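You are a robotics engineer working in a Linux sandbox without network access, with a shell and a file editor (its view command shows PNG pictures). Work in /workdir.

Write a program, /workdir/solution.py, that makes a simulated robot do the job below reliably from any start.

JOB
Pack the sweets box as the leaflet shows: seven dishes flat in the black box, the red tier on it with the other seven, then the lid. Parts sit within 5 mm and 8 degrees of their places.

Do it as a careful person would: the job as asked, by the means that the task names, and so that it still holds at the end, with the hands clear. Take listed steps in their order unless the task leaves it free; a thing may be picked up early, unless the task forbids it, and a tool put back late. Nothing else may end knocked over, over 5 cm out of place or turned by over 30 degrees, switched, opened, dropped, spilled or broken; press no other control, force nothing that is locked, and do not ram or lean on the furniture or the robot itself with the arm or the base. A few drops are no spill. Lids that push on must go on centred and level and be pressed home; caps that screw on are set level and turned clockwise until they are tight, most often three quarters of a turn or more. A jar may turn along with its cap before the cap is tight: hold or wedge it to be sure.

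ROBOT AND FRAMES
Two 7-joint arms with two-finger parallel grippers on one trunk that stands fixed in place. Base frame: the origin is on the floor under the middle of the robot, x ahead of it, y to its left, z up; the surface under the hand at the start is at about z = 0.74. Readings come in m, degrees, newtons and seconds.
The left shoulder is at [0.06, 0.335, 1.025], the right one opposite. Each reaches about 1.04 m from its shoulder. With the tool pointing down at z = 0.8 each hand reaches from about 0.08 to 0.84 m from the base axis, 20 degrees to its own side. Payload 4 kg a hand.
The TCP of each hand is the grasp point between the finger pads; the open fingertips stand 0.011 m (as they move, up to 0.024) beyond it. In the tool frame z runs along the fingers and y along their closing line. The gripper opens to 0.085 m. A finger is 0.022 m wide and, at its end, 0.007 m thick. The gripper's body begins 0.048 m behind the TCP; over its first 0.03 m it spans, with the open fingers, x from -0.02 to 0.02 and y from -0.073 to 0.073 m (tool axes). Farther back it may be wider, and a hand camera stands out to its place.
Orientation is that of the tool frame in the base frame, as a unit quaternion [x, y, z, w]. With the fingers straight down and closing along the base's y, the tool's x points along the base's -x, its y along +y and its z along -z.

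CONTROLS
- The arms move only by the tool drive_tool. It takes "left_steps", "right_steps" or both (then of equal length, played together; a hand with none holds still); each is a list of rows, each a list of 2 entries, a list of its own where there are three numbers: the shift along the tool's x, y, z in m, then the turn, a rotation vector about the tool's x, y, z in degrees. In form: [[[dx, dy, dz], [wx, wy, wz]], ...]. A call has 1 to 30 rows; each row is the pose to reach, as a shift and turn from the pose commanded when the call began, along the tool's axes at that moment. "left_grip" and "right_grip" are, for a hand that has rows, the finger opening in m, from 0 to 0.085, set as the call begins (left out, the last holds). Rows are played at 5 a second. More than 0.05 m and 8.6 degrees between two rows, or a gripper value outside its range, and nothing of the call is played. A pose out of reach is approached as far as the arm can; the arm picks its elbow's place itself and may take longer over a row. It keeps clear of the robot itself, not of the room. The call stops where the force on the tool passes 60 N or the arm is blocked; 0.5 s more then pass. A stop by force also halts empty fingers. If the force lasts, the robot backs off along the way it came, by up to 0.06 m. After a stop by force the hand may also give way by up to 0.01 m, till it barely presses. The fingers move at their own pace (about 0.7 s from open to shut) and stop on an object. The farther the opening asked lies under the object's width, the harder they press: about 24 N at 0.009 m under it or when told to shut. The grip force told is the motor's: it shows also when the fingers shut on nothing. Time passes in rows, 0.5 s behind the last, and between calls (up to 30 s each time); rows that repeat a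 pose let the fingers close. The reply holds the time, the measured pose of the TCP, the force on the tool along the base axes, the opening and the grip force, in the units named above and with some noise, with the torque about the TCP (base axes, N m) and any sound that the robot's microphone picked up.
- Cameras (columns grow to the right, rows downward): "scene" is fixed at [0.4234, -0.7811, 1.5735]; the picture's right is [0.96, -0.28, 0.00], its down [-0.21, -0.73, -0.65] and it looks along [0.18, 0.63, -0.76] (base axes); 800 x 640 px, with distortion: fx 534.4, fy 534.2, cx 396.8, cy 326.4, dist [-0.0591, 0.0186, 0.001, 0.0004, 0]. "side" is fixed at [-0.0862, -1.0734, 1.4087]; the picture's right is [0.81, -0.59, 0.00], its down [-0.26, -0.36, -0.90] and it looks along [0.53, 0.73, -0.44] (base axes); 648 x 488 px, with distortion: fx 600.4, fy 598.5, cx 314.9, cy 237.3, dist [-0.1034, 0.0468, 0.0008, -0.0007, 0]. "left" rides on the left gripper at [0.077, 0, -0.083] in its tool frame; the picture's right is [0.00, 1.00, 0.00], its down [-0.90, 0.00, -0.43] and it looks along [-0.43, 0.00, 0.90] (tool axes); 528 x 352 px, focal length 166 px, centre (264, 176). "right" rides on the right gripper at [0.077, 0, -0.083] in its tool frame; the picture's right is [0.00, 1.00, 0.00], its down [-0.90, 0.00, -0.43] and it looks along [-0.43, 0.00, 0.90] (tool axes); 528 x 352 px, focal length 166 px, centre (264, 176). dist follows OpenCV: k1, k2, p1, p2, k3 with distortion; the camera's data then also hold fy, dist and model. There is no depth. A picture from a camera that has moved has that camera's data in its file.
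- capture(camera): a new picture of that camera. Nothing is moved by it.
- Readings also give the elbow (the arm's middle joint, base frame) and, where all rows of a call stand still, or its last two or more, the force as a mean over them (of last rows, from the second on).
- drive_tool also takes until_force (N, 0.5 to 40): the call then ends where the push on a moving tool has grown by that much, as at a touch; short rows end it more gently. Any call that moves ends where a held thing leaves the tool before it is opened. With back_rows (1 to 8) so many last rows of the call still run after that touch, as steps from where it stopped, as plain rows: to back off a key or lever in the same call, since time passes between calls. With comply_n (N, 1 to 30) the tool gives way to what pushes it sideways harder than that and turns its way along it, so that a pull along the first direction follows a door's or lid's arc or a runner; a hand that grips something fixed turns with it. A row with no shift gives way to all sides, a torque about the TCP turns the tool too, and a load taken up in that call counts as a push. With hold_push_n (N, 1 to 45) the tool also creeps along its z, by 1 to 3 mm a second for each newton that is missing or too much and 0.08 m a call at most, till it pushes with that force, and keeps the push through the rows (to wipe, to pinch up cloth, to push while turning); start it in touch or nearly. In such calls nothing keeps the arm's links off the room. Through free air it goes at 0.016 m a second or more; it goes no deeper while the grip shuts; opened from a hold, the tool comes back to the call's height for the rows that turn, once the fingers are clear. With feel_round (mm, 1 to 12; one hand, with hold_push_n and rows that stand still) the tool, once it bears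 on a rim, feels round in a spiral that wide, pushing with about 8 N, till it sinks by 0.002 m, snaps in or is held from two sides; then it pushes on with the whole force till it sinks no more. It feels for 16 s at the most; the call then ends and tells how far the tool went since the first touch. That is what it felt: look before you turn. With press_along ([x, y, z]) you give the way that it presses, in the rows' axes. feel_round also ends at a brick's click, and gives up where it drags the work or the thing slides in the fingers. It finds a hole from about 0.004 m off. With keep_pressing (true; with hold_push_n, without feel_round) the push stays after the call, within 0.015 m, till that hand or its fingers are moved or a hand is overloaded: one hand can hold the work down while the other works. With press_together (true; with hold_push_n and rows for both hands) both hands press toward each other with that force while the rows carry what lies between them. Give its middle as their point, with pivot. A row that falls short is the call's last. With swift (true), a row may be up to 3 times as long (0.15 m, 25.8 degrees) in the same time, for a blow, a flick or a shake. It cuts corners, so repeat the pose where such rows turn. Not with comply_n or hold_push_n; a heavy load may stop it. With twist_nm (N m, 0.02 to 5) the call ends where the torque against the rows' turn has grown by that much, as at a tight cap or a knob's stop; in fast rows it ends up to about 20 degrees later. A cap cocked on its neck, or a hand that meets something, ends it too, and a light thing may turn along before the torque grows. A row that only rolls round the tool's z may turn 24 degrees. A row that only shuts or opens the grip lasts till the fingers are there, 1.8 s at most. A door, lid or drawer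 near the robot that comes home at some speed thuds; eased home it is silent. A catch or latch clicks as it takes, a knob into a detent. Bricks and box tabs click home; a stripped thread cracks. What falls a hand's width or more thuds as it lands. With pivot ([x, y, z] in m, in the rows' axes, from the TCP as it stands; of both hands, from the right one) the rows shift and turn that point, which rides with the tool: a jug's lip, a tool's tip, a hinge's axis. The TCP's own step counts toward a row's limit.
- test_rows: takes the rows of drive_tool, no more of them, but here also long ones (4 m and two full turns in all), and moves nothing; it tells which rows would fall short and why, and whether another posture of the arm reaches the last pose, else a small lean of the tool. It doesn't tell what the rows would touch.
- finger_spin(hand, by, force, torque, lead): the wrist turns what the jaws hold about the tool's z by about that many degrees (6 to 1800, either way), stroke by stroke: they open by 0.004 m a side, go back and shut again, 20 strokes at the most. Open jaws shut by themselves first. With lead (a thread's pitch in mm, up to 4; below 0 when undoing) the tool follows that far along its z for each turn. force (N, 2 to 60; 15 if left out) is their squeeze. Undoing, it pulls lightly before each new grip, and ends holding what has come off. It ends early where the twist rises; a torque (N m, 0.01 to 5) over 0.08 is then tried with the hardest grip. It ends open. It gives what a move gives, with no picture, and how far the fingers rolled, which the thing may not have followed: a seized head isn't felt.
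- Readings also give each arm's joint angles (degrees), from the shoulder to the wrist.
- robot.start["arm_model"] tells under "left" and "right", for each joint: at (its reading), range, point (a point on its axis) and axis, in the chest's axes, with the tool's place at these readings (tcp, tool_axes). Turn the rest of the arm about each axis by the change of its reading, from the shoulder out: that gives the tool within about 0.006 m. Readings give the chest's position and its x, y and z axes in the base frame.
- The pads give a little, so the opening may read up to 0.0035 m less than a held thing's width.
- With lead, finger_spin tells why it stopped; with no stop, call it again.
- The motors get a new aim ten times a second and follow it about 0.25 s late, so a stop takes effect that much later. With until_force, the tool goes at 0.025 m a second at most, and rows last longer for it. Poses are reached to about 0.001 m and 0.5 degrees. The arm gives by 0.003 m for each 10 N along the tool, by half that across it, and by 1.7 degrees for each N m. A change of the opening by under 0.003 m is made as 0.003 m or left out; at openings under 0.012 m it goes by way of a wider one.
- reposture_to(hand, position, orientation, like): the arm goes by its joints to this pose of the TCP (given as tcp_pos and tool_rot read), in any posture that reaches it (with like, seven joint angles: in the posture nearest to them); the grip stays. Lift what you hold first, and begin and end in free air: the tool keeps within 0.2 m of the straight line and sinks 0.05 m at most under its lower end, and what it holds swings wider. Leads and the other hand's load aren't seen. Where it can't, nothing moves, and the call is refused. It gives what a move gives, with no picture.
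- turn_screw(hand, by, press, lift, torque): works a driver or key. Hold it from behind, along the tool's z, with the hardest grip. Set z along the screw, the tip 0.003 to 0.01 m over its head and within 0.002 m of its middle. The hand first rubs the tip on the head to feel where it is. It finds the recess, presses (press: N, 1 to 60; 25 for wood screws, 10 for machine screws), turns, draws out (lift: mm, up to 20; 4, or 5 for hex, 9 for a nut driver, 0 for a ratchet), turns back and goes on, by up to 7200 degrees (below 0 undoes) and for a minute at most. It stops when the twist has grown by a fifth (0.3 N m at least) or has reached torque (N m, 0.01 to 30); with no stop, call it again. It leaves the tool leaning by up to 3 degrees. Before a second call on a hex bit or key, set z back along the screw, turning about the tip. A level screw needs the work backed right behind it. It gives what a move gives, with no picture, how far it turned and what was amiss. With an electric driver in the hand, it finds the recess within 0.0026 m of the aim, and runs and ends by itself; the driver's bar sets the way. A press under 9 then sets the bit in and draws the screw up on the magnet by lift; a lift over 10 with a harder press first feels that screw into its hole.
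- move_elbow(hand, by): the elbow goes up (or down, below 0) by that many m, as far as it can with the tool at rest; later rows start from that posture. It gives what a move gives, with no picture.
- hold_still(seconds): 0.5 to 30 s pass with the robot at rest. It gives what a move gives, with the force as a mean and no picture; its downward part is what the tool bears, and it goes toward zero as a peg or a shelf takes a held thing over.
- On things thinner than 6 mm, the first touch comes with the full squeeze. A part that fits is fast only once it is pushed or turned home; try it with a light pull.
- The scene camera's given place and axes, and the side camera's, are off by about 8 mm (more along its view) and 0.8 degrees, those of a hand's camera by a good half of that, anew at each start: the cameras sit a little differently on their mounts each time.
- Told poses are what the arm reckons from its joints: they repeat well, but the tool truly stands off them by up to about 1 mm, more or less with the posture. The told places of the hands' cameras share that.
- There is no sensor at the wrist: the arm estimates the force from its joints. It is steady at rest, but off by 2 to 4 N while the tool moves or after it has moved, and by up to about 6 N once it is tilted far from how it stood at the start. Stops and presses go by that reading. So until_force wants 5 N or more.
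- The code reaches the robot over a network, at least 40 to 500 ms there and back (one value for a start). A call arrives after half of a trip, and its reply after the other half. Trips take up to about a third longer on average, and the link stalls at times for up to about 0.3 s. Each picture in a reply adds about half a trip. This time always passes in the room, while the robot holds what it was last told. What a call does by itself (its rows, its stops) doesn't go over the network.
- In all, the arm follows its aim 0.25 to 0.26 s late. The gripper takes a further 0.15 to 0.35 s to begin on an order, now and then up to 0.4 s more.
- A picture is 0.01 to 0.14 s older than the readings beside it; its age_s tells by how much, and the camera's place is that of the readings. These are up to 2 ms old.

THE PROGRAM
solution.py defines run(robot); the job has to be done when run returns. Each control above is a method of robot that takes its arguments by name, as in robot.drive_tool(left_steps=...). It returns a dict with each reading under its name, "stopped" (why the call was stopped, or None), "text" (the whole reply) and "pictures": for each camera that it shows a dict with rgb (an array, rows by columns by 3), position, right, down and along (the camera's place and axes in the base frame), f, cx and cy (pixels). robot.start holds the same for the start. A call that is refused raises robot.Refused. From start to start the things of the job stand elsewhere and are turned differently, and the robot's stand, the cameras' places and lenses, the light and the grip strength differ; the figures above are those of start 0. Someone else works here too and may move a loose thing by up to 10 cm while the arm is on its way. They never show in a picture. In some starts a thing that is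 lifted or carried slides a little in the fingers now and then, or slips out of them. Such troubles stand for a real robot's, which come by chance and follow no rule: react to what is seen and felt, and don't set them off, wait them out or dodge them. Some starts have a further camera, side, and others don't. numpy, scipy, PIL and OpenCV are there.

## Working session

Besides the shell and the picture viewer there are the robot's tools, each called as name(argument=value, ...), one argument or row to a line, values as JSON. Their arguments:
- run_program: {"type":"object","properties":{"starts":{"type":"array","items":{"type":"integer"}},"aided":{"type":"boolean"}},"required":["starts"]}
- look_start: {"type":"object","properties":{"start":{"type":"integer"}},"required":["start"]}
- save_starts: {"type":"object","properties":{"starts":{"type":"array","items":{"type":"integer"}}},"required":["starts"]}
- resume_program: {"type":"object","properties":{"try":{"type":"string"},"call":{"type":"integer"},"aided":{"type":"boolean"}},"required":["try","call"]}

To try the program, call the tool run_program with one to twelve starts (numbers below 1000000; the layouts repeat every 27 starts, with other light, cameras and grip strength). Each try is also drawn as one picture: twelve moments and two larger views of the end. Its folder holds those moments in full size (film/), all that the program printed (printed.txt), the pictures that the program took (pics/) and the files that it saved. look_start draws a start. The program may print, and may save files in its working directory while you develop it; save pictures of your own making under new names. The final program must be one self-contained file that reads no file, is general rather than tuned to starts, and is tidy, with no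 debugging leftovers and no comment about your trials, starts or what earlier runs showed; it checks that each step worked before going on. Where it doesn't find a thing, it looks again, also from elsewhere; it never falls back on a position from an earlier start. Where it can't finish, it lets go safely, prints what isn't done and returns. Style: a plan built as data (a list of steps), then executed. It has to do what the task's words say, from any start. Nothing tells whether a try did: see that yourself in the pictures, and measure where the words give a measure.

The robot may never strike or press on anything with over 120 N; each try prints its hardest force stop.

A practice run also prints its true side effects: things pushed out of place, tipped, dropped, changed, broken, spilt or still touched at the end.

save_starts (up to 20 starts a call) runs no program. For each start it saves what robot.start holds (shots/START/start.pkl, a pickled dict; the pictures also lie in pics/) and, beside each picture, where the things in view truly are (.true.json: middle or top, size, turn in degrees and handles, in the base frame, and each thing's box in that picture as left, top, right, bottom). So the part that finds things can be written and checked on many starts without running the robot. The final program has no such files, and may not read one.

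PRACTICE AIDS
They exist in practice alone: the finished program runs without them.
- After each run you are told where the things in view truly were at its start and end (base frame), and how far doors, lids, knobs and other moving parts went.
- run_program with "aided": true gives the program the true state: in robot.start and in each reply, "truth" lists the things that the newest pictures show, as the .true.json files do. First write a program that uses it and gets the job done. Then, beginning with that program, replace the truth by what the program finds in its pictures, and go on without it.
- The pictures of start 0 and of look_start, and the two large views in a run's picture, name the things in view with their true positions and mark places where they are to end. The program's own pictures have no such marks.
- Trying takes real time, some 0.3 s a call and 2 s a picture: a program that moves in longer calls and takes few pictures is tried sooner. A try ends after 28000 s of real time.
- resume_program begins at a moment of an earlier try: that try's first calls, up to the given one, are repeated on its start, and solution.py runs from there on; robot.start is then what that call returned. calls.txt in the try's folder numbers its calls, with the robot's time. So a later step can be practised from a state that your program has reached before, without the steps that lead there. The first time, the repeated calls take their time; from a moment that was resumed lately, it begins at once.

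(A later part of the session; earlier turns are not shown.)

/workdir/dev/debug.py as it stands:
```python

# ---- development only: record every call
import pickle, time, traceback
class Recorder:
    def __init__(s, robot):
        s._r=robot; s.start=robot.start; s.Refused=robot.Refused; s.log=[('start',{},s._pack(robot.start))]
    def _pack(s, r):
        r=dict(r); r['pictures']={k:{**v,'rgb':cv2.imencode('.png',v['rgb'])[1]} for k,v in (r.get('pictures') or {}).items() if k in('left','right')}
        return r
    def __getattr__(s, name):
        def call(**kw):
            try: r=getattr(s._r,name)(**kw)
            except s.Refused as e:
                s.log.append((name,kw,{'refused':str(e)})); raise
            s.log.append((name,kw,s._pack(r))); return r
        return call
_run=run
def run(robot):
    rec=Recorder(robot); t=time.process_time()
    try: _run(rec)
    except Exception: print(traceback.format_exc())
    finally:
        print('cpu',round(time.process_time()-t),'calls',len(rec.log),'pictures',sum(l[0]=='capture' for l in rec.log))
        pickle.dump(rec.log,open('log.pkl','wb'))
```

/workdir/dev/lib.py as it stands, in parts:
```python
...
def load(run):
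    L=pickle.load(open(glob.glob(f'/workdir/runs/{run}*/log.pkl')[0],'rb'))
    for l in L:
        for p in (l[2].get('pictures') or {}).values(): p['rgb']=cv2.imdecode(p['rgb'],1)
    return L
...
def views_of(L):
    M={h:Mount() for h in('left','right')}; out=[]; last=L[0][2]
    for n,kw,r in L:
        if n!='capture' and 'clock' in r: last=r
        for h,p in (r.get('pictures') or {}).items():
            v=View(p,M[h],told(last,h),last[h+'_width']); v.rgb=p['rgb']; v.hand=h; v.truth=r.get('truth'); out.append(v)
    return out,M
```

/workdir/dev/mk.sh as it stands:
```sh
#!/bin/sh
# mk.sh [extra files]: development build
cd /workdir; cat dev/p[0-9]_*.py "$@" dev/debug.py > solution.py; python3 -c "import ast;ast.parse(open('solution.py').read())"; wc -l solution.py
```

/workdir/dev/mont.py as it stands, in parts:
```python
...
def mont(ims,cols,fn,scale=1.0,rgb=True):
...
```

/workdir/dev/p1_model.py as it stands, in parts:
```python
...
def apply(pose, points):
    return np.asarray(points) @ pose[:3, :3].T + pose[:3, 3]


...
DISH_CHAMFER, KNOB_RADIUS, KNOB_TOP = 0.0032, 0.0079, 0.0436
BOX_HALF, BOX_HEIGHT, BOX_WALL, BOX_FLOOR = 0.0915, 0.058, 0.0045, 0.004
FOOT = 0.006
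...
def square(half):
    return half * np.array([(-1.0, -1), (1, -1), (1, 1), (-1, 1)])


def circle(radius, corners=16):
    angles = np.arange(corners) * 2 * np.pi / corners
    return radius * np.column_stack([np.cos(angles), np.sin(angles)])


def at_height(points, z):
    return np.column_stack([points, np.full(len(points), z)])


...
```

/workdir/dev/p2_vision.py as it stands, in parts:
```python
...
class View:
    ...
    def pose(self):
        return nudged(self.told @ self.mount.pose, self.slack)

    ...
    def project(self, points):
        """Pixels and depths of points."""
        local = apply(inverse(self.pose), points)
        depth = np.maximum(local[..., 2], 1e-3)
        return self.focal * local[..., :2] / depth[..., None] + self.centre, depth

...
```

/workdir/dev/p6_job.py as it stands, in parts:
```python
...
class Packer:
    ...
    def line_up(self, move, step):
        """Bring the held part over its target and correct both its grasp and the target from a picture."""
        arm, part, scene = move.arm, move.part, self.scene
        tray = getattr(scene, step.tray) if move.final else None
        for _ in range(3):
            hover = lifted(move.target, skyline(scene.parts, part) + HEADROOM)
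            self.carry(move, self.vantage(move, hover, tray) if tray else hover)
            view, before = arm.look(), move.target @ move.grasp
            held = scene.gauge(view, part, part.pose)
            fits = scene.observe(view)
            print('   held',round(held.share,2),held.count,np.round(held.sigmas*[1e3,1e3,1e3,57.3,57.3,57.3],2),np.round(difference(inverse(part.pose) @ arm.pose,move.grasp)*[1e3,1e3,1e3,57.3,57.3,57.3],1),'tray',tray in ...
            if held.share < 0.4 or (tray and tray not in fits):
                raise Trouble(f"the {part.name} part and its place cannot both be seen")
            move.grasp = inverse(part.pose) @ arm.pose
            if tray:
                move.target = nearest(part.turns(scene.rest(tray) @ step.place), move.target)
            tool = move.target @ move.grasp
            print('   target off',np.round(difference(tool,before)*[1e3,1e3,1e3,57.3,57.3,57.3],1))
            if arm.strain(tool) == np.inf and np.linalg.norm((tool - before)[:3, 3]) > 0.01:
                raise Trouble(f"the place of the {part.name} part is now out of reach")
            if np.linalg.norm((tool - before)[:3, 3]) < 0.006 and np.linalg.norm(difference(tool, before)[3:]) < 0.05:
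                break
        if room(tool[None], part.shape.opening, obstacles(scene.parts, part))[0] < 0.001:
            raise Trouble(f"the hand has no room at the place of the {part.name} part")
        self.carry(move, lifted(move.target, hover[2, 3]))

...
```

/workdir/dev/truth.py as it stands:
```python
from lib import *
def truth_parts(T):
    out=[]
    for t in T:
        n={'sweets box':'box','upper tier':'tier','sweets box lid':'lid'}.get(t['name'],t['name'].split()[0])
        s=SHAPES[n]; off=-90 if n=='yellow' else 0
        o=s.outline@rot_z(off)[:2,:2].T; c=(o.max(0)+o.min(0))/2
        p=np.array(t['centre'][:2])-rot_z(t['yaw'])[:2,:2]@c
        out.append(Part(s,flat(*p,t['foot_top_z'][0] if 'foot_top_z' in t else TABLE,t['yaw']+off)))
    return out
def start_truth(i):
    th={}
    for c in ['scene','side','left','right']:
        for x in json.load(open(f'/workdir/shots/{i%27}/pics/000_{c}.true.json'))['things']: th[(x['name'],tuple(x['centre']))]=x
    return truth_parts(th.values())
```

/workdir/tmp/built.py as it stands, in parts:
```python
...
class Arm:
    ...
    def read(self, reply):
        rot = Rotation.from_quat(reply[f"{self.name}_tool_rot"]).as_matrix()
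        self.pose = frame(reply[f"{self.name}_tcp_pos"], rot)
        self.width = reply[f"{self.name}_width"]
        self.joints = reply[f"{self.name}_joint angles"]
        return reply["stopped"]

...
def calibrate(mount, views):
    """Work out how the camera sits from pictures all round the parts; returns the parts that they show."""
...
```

run_program(
  starts=[2],
)

```text
start 2: the program ran to its end; ended at 195 s after 54 calls; force stops 0; side effects: sweets red0 is still touched; picture: runs/011_start2/film.png
truly, at the start (base frame, m): sweets box middle [0.588, 0.093, 0.769], turned 164.0 degrees; upper tier middle [0.834, 0.193, 0.772], turned -93.0 degrees; sweets box lid middle [0.839, -0.097, 0.759], turned -173.0 degrees; red red date dish middle [0.594, 0.542, 0.762], turned 159.0 degrees; red red date dish middle [0.468, 0.355, 0.762], turned 93.0 degrees; green pumpkin seed dish middle [0.67, 0.27, 0.762], turned 2.0 degrees; blue dried plum dish middle [0.522, 0.248, 0.762], turned 1.0 degrees; white lotus seed dish middle [0.599, 0.391, 0.762], turned 14.0 degrees; yellow candied ginger dish middle [0.556, 0.317, 0.762], turned -1.0 degrees; yellow candied ginger dish middle [0.773, 0.36, 0.762], turned 47.0 degrees; teal melon seed dish middle [0.721, -0.415, 0.762], turned 72.0 degrees; teal melon seed dish middle [0.668, -0.089, 0.762], turned 7.0 degrees; purple longan dish middle [0.808, -0.294, 0.762], turned -2.0 degrees; purple longan dish middle [0.507, -0.194, 0.762], turned 23.0 degrees; pink peanut dish middle [0.565, -0.325, 0.762], turned 104.0 degrees; pink peanut dish middle [0.568, -0.088, 0.762], turned 2.0 degrees
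truly, at the end (base frame, m): sweets box middle [0.589, 0.092, 0.769], turned 164.0 degrees; upper tier middle [0.834, 0.193, 0.772], turned -93.0 degrees; sweets box lid middle [0.839, -0.097, 0.759], turned -173.0 degrees; red red date dish middle [0.632, 0.081, 0.837], turned -106.0 degrees; red red date dish middle [0.468, 0.355, 0.762], turned 93.0 degrees; green pumpkin seed dish middle [0.67, 0.27, 0.762], turned 2.0 degrees; blue dried plum dish middle [0.522, 0.248, 0.762], turned 1.0 degrees; white lotus seed dish middle [0.599, 0.391, 0.762], turned 14.0 degrees; yellow candied ginger dish middle [0.556, 0.317, 0.762], turned -1.0 degrees; yellow candied ginger dish middle [0.773, 0.36, 0.762], turned 47.0 degrees; teal melon seed dish middle [0.721, -0.415, 0.762], turned 72.0 degrees; teal melon seed dish middle [0.668, -0.089, 0.762], turned 7.0 degrees; purple longan dish middle [0.808, -0.294, 0.762], turned -2.0 degrees; purple longan dish middle [0.507, -0.194, 0.762], turned 23.0 degrees; pink peanut dish middle [0.565, -0.325, 0.762], turned 104.0 degrees; pink peanut dish middle [0.568, -0.088, 0.762], turned 2.0 degrees
put the red dish into the box left True 0.6 tilt 0
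   pick off [-0.  -2.5 -0.2  0.1 -0.   0. ]
   held 0.86 248 [0.26 0.14 0.29 0.57 0.37 0.26] [ 0.4  0.2 -0.7  0.2  0.3  0.1] tray (np.float64(0.67), 184, array([0.23, 0.19, 0.4 , 0.19, 0.17, 0.1 ]))
   target off [ 0.3 -0.  -0.7  0.2 -0.2 -0.1]
   down False [-0.2  0.8  2.2  0.  -0.1 -0.2]
   held 0.85 248 [0.26 0.14 0.29 0.58 0.37 0.27] [-0.1 -0.1 -0.3  0.4  0.2 -0.2] tray (np.float64(0.65), 181, array([0.24, 0.21, 0.42, 0.19, 0.17, 0.1 ]))
   target off [-0.   0.1 -0.3  0.1 -0.4 -0.1]
   down False [-0.4 -0.3  2.5 -0.   0.2  0.1]
   held 0.84 248 [0.26 0.14 0.29 0.57 0.37 0.26] [-0.4  0.2 -0.1  0.1  0.1  0.1] tray (np.float64(0.67), 180, array([0.23, 0.2 , 0.4 , 0.19, 0.17, 0.1 ]))
   target off [ 0.3  0.2 -0.1  0.  -0.1  0.1]
   down True [ 0.1 -0.1  2.5  0.1 -0.3 -0. ]
put the red dish into the box: the red part does not go down into its place
Traceback (most recent call last):
  File "solution.py", line 1385, in run
    try: _run(rec)
         ~~~~^^^^^
  File "solution.py", line 1364, in run
    getattr(packer, step.action)(step)
    ~~~~~~~~~~~~~~~~~~~~~~~~~~~~^^^^^^
  File "solution.py", line 1348, in put
    self.set_down(move, step)
    ~~~~~~~~~~~~~^^^^^^^^^^^^
  File "solution.py", line 1305, in set_down
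    raise Trouble(f"the {part.name} part does not go down into its place")
<run_path>.Trouble: the red part does not go down into its place

cpu 68 calls 55 pictures 18
```

```bash
cd /workdir; cat > dev/calls.py <<'E'
import sys; sys.path.insert(0,'/workdir/dev')
from truth import *
np.set_printoptions(precision=1)
L=load(sys.argv[1]); a,b=int(sys.argv[2]),int(sys.argv[3])
for i,(n,kw,r) in enumerate(L):
    if not a<=i<=b: continue
    if n=='capture': print(i,'capture',kw['camera']); continue
    if 'refused' in r: print(i,n,r); continue
    h=kw.get('hand') or ('left' if 'left_steps' in kw else 'right')
    st=kw.get(h+'_steps',[[[0,0,0],[0,0,0]]])
    print(i,n[:5],h[0],r['clock'],len(st),np.array(st[-1][0])*1000,{k:v for k,v in kw.items() if k in('until_force',h+'_grip')},r[h+'_tcp_pos'],'F',r[h+'_contact_force'],'T',r[h+'_wrist_torque'],'w',r[h+'_width'],(r['stopped'] or '')[:90], [round(j) for j in r[h+'_joint angles']] if len(sys.argv)>4 else '')
E
python3 dev/calls.py 011 32 60; wc -l dev/p[0-9]_*.py
```

```text
32 capture left
33 drive l 148.8 30 [399.   68.8  28.9] {'left_grip': 0.0288} [0.5881, 0.5032, 0.8512] F [-1.2, 1.1, -0.5] T [-0.22, -0.29, -0.01] w 0.0288  
34 drive l 150.3 4 [-26.7  -9.1   2. ] {'left_grip': 0.0288} [0.5901, 0.5313, 0.8487] F [-2.3, -0.8, 1.1] T [-0.02, -0.31, -0.02] w 0.0288  
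35 capture left
36 drive l 151.9 3 [ 2.6  0.1 -0.1] {} [0.5899, 0.5291, 0.8489] F [-2.3, -0.3, 0.2] T [-0.08, -0.27, 0.03] w 0.0288  
37 drive l 155.4 14 [ 0.1 -0.1 55.7] {'until_force': 7} [0.59, 0.5289, 0.7935] F [-2.0, 0.4, 2.2] T [-0.02, -0.24, -0.06] w 0.0288  
38 drive l 156.8 1 [0. 0. 0.] {'left_grip': 0} [0.5899, 0.5289, 0.7935] F [-2.2, 0.6, 2.8] T [-0.02, -0.1, -0.05] w 0.0148  
39 drive l 159.3 9 [  0.1  -0.1 -76.7] {} [0.5902, 0.529, 0.8706] F [-2.8, -1.0, -3.3] T [0.12, -0.43, -0.05] w 0.0148  
40 drive l 165.0 24 [454.2 -40.8   0.3] {} [0.6435, 0.0754, 0.8705] F [-1.2, 0.2, -1.9] T [0.01, -0.21, -0.05] w 0.0148  
41 capture left
42 drive l 166.9 3 [ 0.3 -0.1  0.8] {} [0.6435, 0.0762, 0.8689] F [-1.3, -0.9, 1.2] T [0.12, -0.24, -0.07] w 0.0148  
43 drive l 171.3 19 [-0.3  0.4 73.1] {'until_force': 7} [0.6434, 0.0766, 0.7995] F [-2.0, 0.7, 3.9] T [0.01, -0.06, 0.0] w 0.0148  
44 drive l 173.8 9 [  0.2  -0.8 -72.4] {} [0.6435, 0.0765, 0.8689] F [-2.0, 0.3, -0.7] T [-0.13, -0.32, -0.14] w 0.0148  
45 drive l 175.1 3 [ 0.2  0.8 -0.1] {} [0.6442, 0.0758, 0.8689] F [-2.2, 0.2, 0.4] T [-0.08, -0.38, -0.16] w 0.0148  
46 capture left
47 drive l 177.1 3 [-0.1 -0.1  0.1] {} [0.6443, 0.0758, 0.8691] F [-2.2, 0.0, 0.6] T [-0.07, -0.39, -0.15] w 0.0148  
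48 drive l 181.6 19 [-0.9  0.2 73.2] {'until_force': 7} [0.6435, 0.0757, 0.7995] F [-5.4, 2.7, 5.7] T [-0.26, -0.3, -0.01] w 0.0148  
49 drive l 184.1 9 [  0.6  -0.1 -72.3] {} [0.6432, 0.0755, 0.868] F [-2.1, 0.9, -0.6] T [-0.21, -0.29, -0.01] w 0.0148  
50 drive l 185.4 3 [ 0.3 -0.3 -0.3] {} [0.6438, 0.0764, 0.8681] F [-2.2, 0.5, -0.6] T [-0.12, -0.3, -0.04] w 0.0148  
51 capture left
52 drive l 187.4 3 [ 0.3 -0.1 -0.2] {} [0.6442, 0.0758, 0.8677] F [-4.1, 1.9, -0.5] T [-0.33, -0.54, -0.04] w 0.0148  
53 drive l 192.2 19 [-1.1  0.2 72.8] {'until_force': 7} [0.6439, 0.076, 0.7994] F [-2.9, 2.1, 1.5] T [-0.38, -0.45, 0.04] w 0.0148 stopped in row 19 (left hand): the force on the tool changed by as much as was asked; the  
54 drive l 194.7 9 [  1.3  -0.3 -69.7] {} [0.6439, 0.0762, 0.869] F [-2.8, -1.1, -2.1] T [0.12, -0.37, -0.06] w 0.0148  
  302 dev/p1_model.py
  348 dev/p2_vision.py
  136 dev/p3_arm.py
  190 dev/p4_scene.py
  152 dev/p5_moves.py
  237 dev/p6_job.py
 1365 total
```

```bash
cd /workdir; sed -i 's/BOX_FLOOR = 0.0915, 0.058, 0.0045, 0.004/BOX_FLOOR = 0.0915, 0.058, 0.0045, 0.006/' dev/p1_model.py
cat > tmp/q.py <<'E'
import sys; sys.path.insert(0,'dev')
from truth import *
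L=load('011'); V,M=views_of(L); W=pickle.load(open('tmp/calib_010_start3_1.pkl','rb')) if 0 else None
vs=[v for v in V[2:] if v.hand=='left'][:7]; W=calibrate(M['left'],vs); parts=[w.part for w in W]
tier=[p for p in parts if p.name=='tier'][0]; ims=[]
for v in vs:
    if np.linalg.norm((v.pose-tier.pose)[:2,3])>0.2: continue
    im=cv2.resize(v.rgb,None,fx=3,fy=3,interpolation=cv2.INTER_CUBIC); im=np.uint8(255*(im/255.)**0.6)
    for z,c in((0.006,(0,255,255)),(0.012,(255,255,0))):
        sq=square(0.087); pts=np.vstack([np.linspace(a,b,9) for a,b in zip(sq,np.roll(sq,-1,0))])
        for u in v.project(apply(tier.pose,at_height(pts,z)))[0]: cv2.circle(im,(int((u[0]+.5)*48-8),int((u[1]+.5)*48-8)),20,c,-1,cv2.LINE_AA,4)
    c=np.int32(v.project(tier.pose[:3,3])[0]*3); ims.append(im[max(0,c[1]-300):c[1]+300,max(0,c[0]-330):c[0]+330])
mont(ims,2,'tmp/m1.png')
E
python3 tmp/q.py
```

```text
Traceback (most recent call last):
  File "/workdir/tmp/q.py", line 13, in <module>
    mont(ims,2,'tmp/m1.png')
    ~~~~^^^^^^^^^^^^^^^^^^^^
  File "/workdir/dev/mont.py", line 4, in mont
    h=max(i.shape[0] for i in ims); w=max(i.shape[1] for i in ims)
ValueError: max() iterable argument is empty
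```

View /workdir/tmp/m1.png

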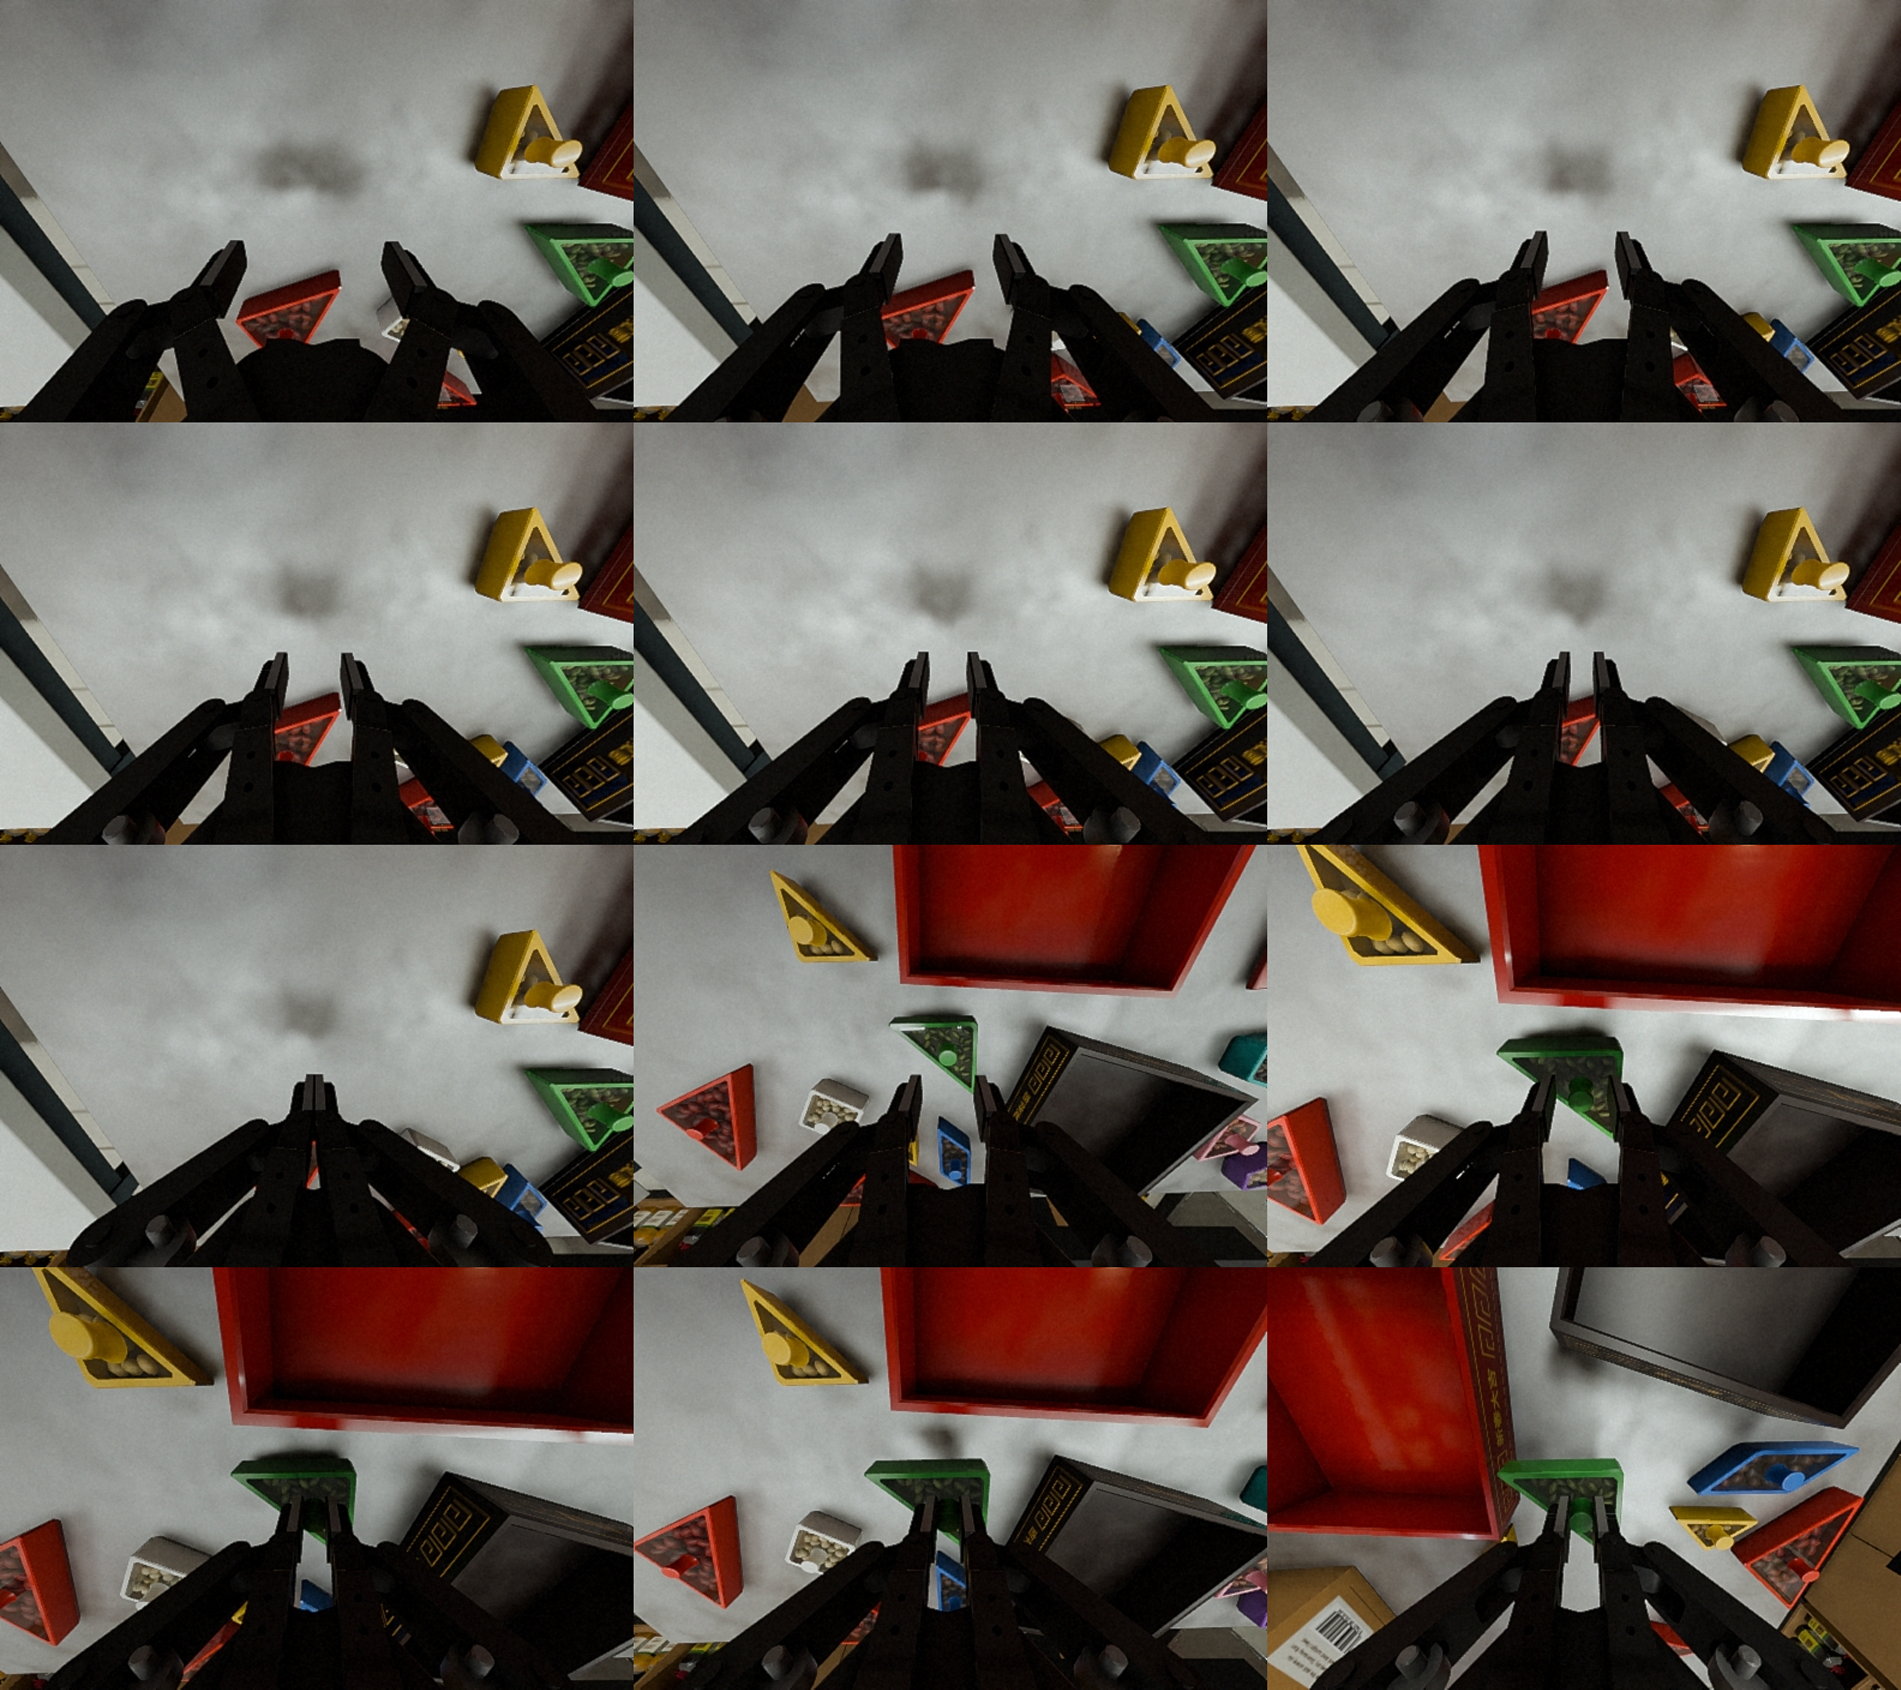

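```bash
cd /workdir; python3 - <<'E'
p='dev/p6_job.py'; s=open(p).read()
import re
s=s.replace("'tray',tray in fits and (round(fits[tray].share,2),fits[tray].count,np.round(fits[tray].sigmas*[1e3,1e3,1e3,57.3,57.3,57.3],2)))","'tray',tray in fits and '%.2f %d %s'%(fits[tray].share,fits[tray].count,np.round(fits[tray].sigmas[[0,1,5]]*[1e3,1e3,57.3],2)))").replace("np.round(held.sigmas*[1e3,1e3,1e3,57.3,57.3,57.3],2),","")
open(p,'w').write(s)
E
dev/mk.sh
```

```text
1389 solution.py
```

run_program(
  starts=[2],
)

```text
start 2: the program ran to its end; ended at 280 s after 95 calls; force stops 0; side effects: sweets yellow0 is still touched; picture: runs/012_start2/film.png
truly, at the start (base frame, m): sweets box middle [0.588, 0.093, 0.769], turned 164.0 degrees; upper tier middle [0.834, 0.193, 0.772], turned -93.0 degrees; sweets box lid middle [0.839, -0.097, 0.759], turned -173.0 degrees; red red date dish middle [0.594, 0.542, 0.762], turned 159.0 degrees; red red date dish middle [0.468, 0.355, 0.762], turned 93.0 degrees; green pumpkin seed dish middle [0.67, 0.27, 0.762], turned 2.0 degrees; blue dried plum dish middle [0.522, 0.248, 0.762], turned 1.0 degrees; white lotus seed dish middle [0.599, 0.391, 0.762], turned 14.0 degrees; yellow candied ginger dish middle [0.556, 0.317, 0.762], turned -1.0 degrees; yellow candied ginger dish middle [0.773, 0.36, 0.762], turned 47.0 degrees; teal melon seed dish middle [0.721, -0.415, 0.762], turned 72.0 degrees; teal melon seed dish middle [0.668, -0.089, 0.762], turned 7.0 degrees; purple longan dish middle [0.808, -0.294, 0.762], turned -2.0 degrees; purple longan dish middle [0.507, -0.194, 0.762], turned 23.0 degrees; pink peanut dish middle [0.565, -0.325, 0.762], turned 104.0 degrees; pink peanut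 dish middle [0.568, -0.088, 0.762], turned 2.0 degrees
truly, at the end (base frame, m): sweets box middle [0.588, 0.092, 0.769], turned 164.0 degrees; upper tier middle [0.834, 0.193, 0.772], turned -93.0 degrees; sweets box lid middle [0.839, -0.097, 0.759], turned -173.0 degrees; red red date dish middle [0.631, 0.081, 0.768], turned -106.0 degrees; red red date dish middle [0.601, 0.134, 0.768], turned -16.0 degrees; green pumpkin seed dish middle [0.533, 0.062, 0.768], turned -105.0 degrees; blue dried plum dish middle [0.533, 0.131, 0.768], turned 74.0 degrees; white lotus seed dish middle [0.599, 0.391, 0.762], turned 14.0 degrees; yellow candied ginger dish middle [0.613, 0.018, 0.838], turned -15.0 degrees; yellow candied ginger dish middle [0.773, 0.36, 0.762], turned 47.0 degrees; teal melon seed dish middle [0.721, -0.415, 0.762], turned 72.0 degrees; teal melon seed dish middle [0.668, -0.089, 0.762], turned 7.0 degrees; purple longan dish middle [0.808, -0.294, 0.762], turned -2.0 degrees; purple longan dish middle [0.507, -0.194, 0.762], turned 23.0 degrees; pink peanut dish middle [0.565, -0.325, 0.762], turned 104.0 degrees; pink peanut dish middle [0.568, -0.088, 0.762], turned 2.0 degrees
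put the red dish into the box left True 0.6 tilt 0
   pick off [-0.  -2.5 -0.2  0.1 -0.1  0. ]
   held 0.84 248 [-0.1  0.4 -0.7  0.4  0.2  0. ] tray 0.67 182 [0.23 0.19 0.1 ]
   target off [ 0.7  0.3 -0.7  0.1 -0.4 -0.1]
   down False [-0.1  0.5  0.5  0.1 -0.  -0.2]
   after 0.89 129 [-0.   0.  -0.2 -0.2 -0.1 -0. ]
put the red dish into the box left True 0.9 tilt 0
   pick off [ 1.8  2.5  0.1 -0.  -0.   0.1]
   held 0.92 216 [-0.3  0.9 -1.5 -0.1  0.4 -0.2] tray 0.89 196 [0.08 0.11 0.07]
   target off [-1.1 -0.2 -1.5 -0.   0.4 -0.1]
   down False [ 1.  -0.2  0.4 -0.4 -0.2  0.2]
   after 0.9 258 [ 0.9 -0.1 -0.4  0.1  0.2  0.1]
put the green dish into the box left True 3.6 tilt 0
   pick off [-0.5 -0.7  0.2 -0.   0.   0.4]
   held 0.8 128 [-0.3  0.1 -0.2 -0.6 -0.7 -4.2] tray 0.64 255 [0.21 0.16 0.08]
   target off [ 1.1  1.  -0.2 -0.5  0.8 -4.2]
   held 0.8 129 [-0.  -0.2  0.2 -0.1 -0.2 -0. ] tray 0.64 248 [0.22 0.16 0.08]
   target off [-0.1  0.2  0.2 -0.1  0.2 -0. ]
   down True [ 0.1  0.2  1.6  0.1  0.2 -0.1]
   after 0.6 151 [-0.5 -0.8  0.6 -0.1  0.2  0.8]
put the blue dish into the box left True 0.3 tilt 0
   pick off [-0.8  1.  -0.   0.1  0.   0.1]
   held 0.8 166 [ 0.2  0.2 -0.7 -0.2 -0.   0.6] tray 0.78 262 [0.08 0.08 0.06]
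   target off [ 0.2  0.5 -0.7 -0.  -0.2  0.5]
   down False [-0.1  0.3  0.5 -0.  -0.1 -0.1]
   after 0.9 190 [-0.2  0.1  0.  -0.   0.3 -0.1]
put the yellow dish into the box left True 2.1 tilt 0
   pick off [-0.6 -1.7  0.2  0.1 -0.   0.3]
   held 0.82 82 [-1.7 -0.1 -1.7 -0.  -1.6 -0.1] tray 0.82 180 [0.2  0.24 0.13]
   target off [-0.7  1.1 -1.7 -1.5  0.5 -0.1]
put the yellow dish into the box: the hand has no room at the place of the yellow part
Traceback (most recent call last):
  File "solution.py", line 1385, in run
    try: _run(rec)
         ~~~~^^^^^
  File "solution.py", line 1364, in run
    getattr(packer, step.action)(step)
    ~~~~~~~~~~~~~~~~~~~~~~~~~~~~^^^^^^
  File "solution.py", line 1348, in put
    self.set_down(move, step)
    ~~~~~~~~~~~~~^^^^^^^^^^^^
  File "solution.py", line 1296, in set_down
    self.line_up(move, step)
    ~~~~~~~~~~~~^^^^^^^^^^^^
  File "solution.py", line 1289, in line_up
    raise Trouble(f"the hand has no room at the place of the {part.name} part")
<run_path>.Trouble: the hand has no room at the place of the yellow part

cpu 84 calls 96 pictures 29
```

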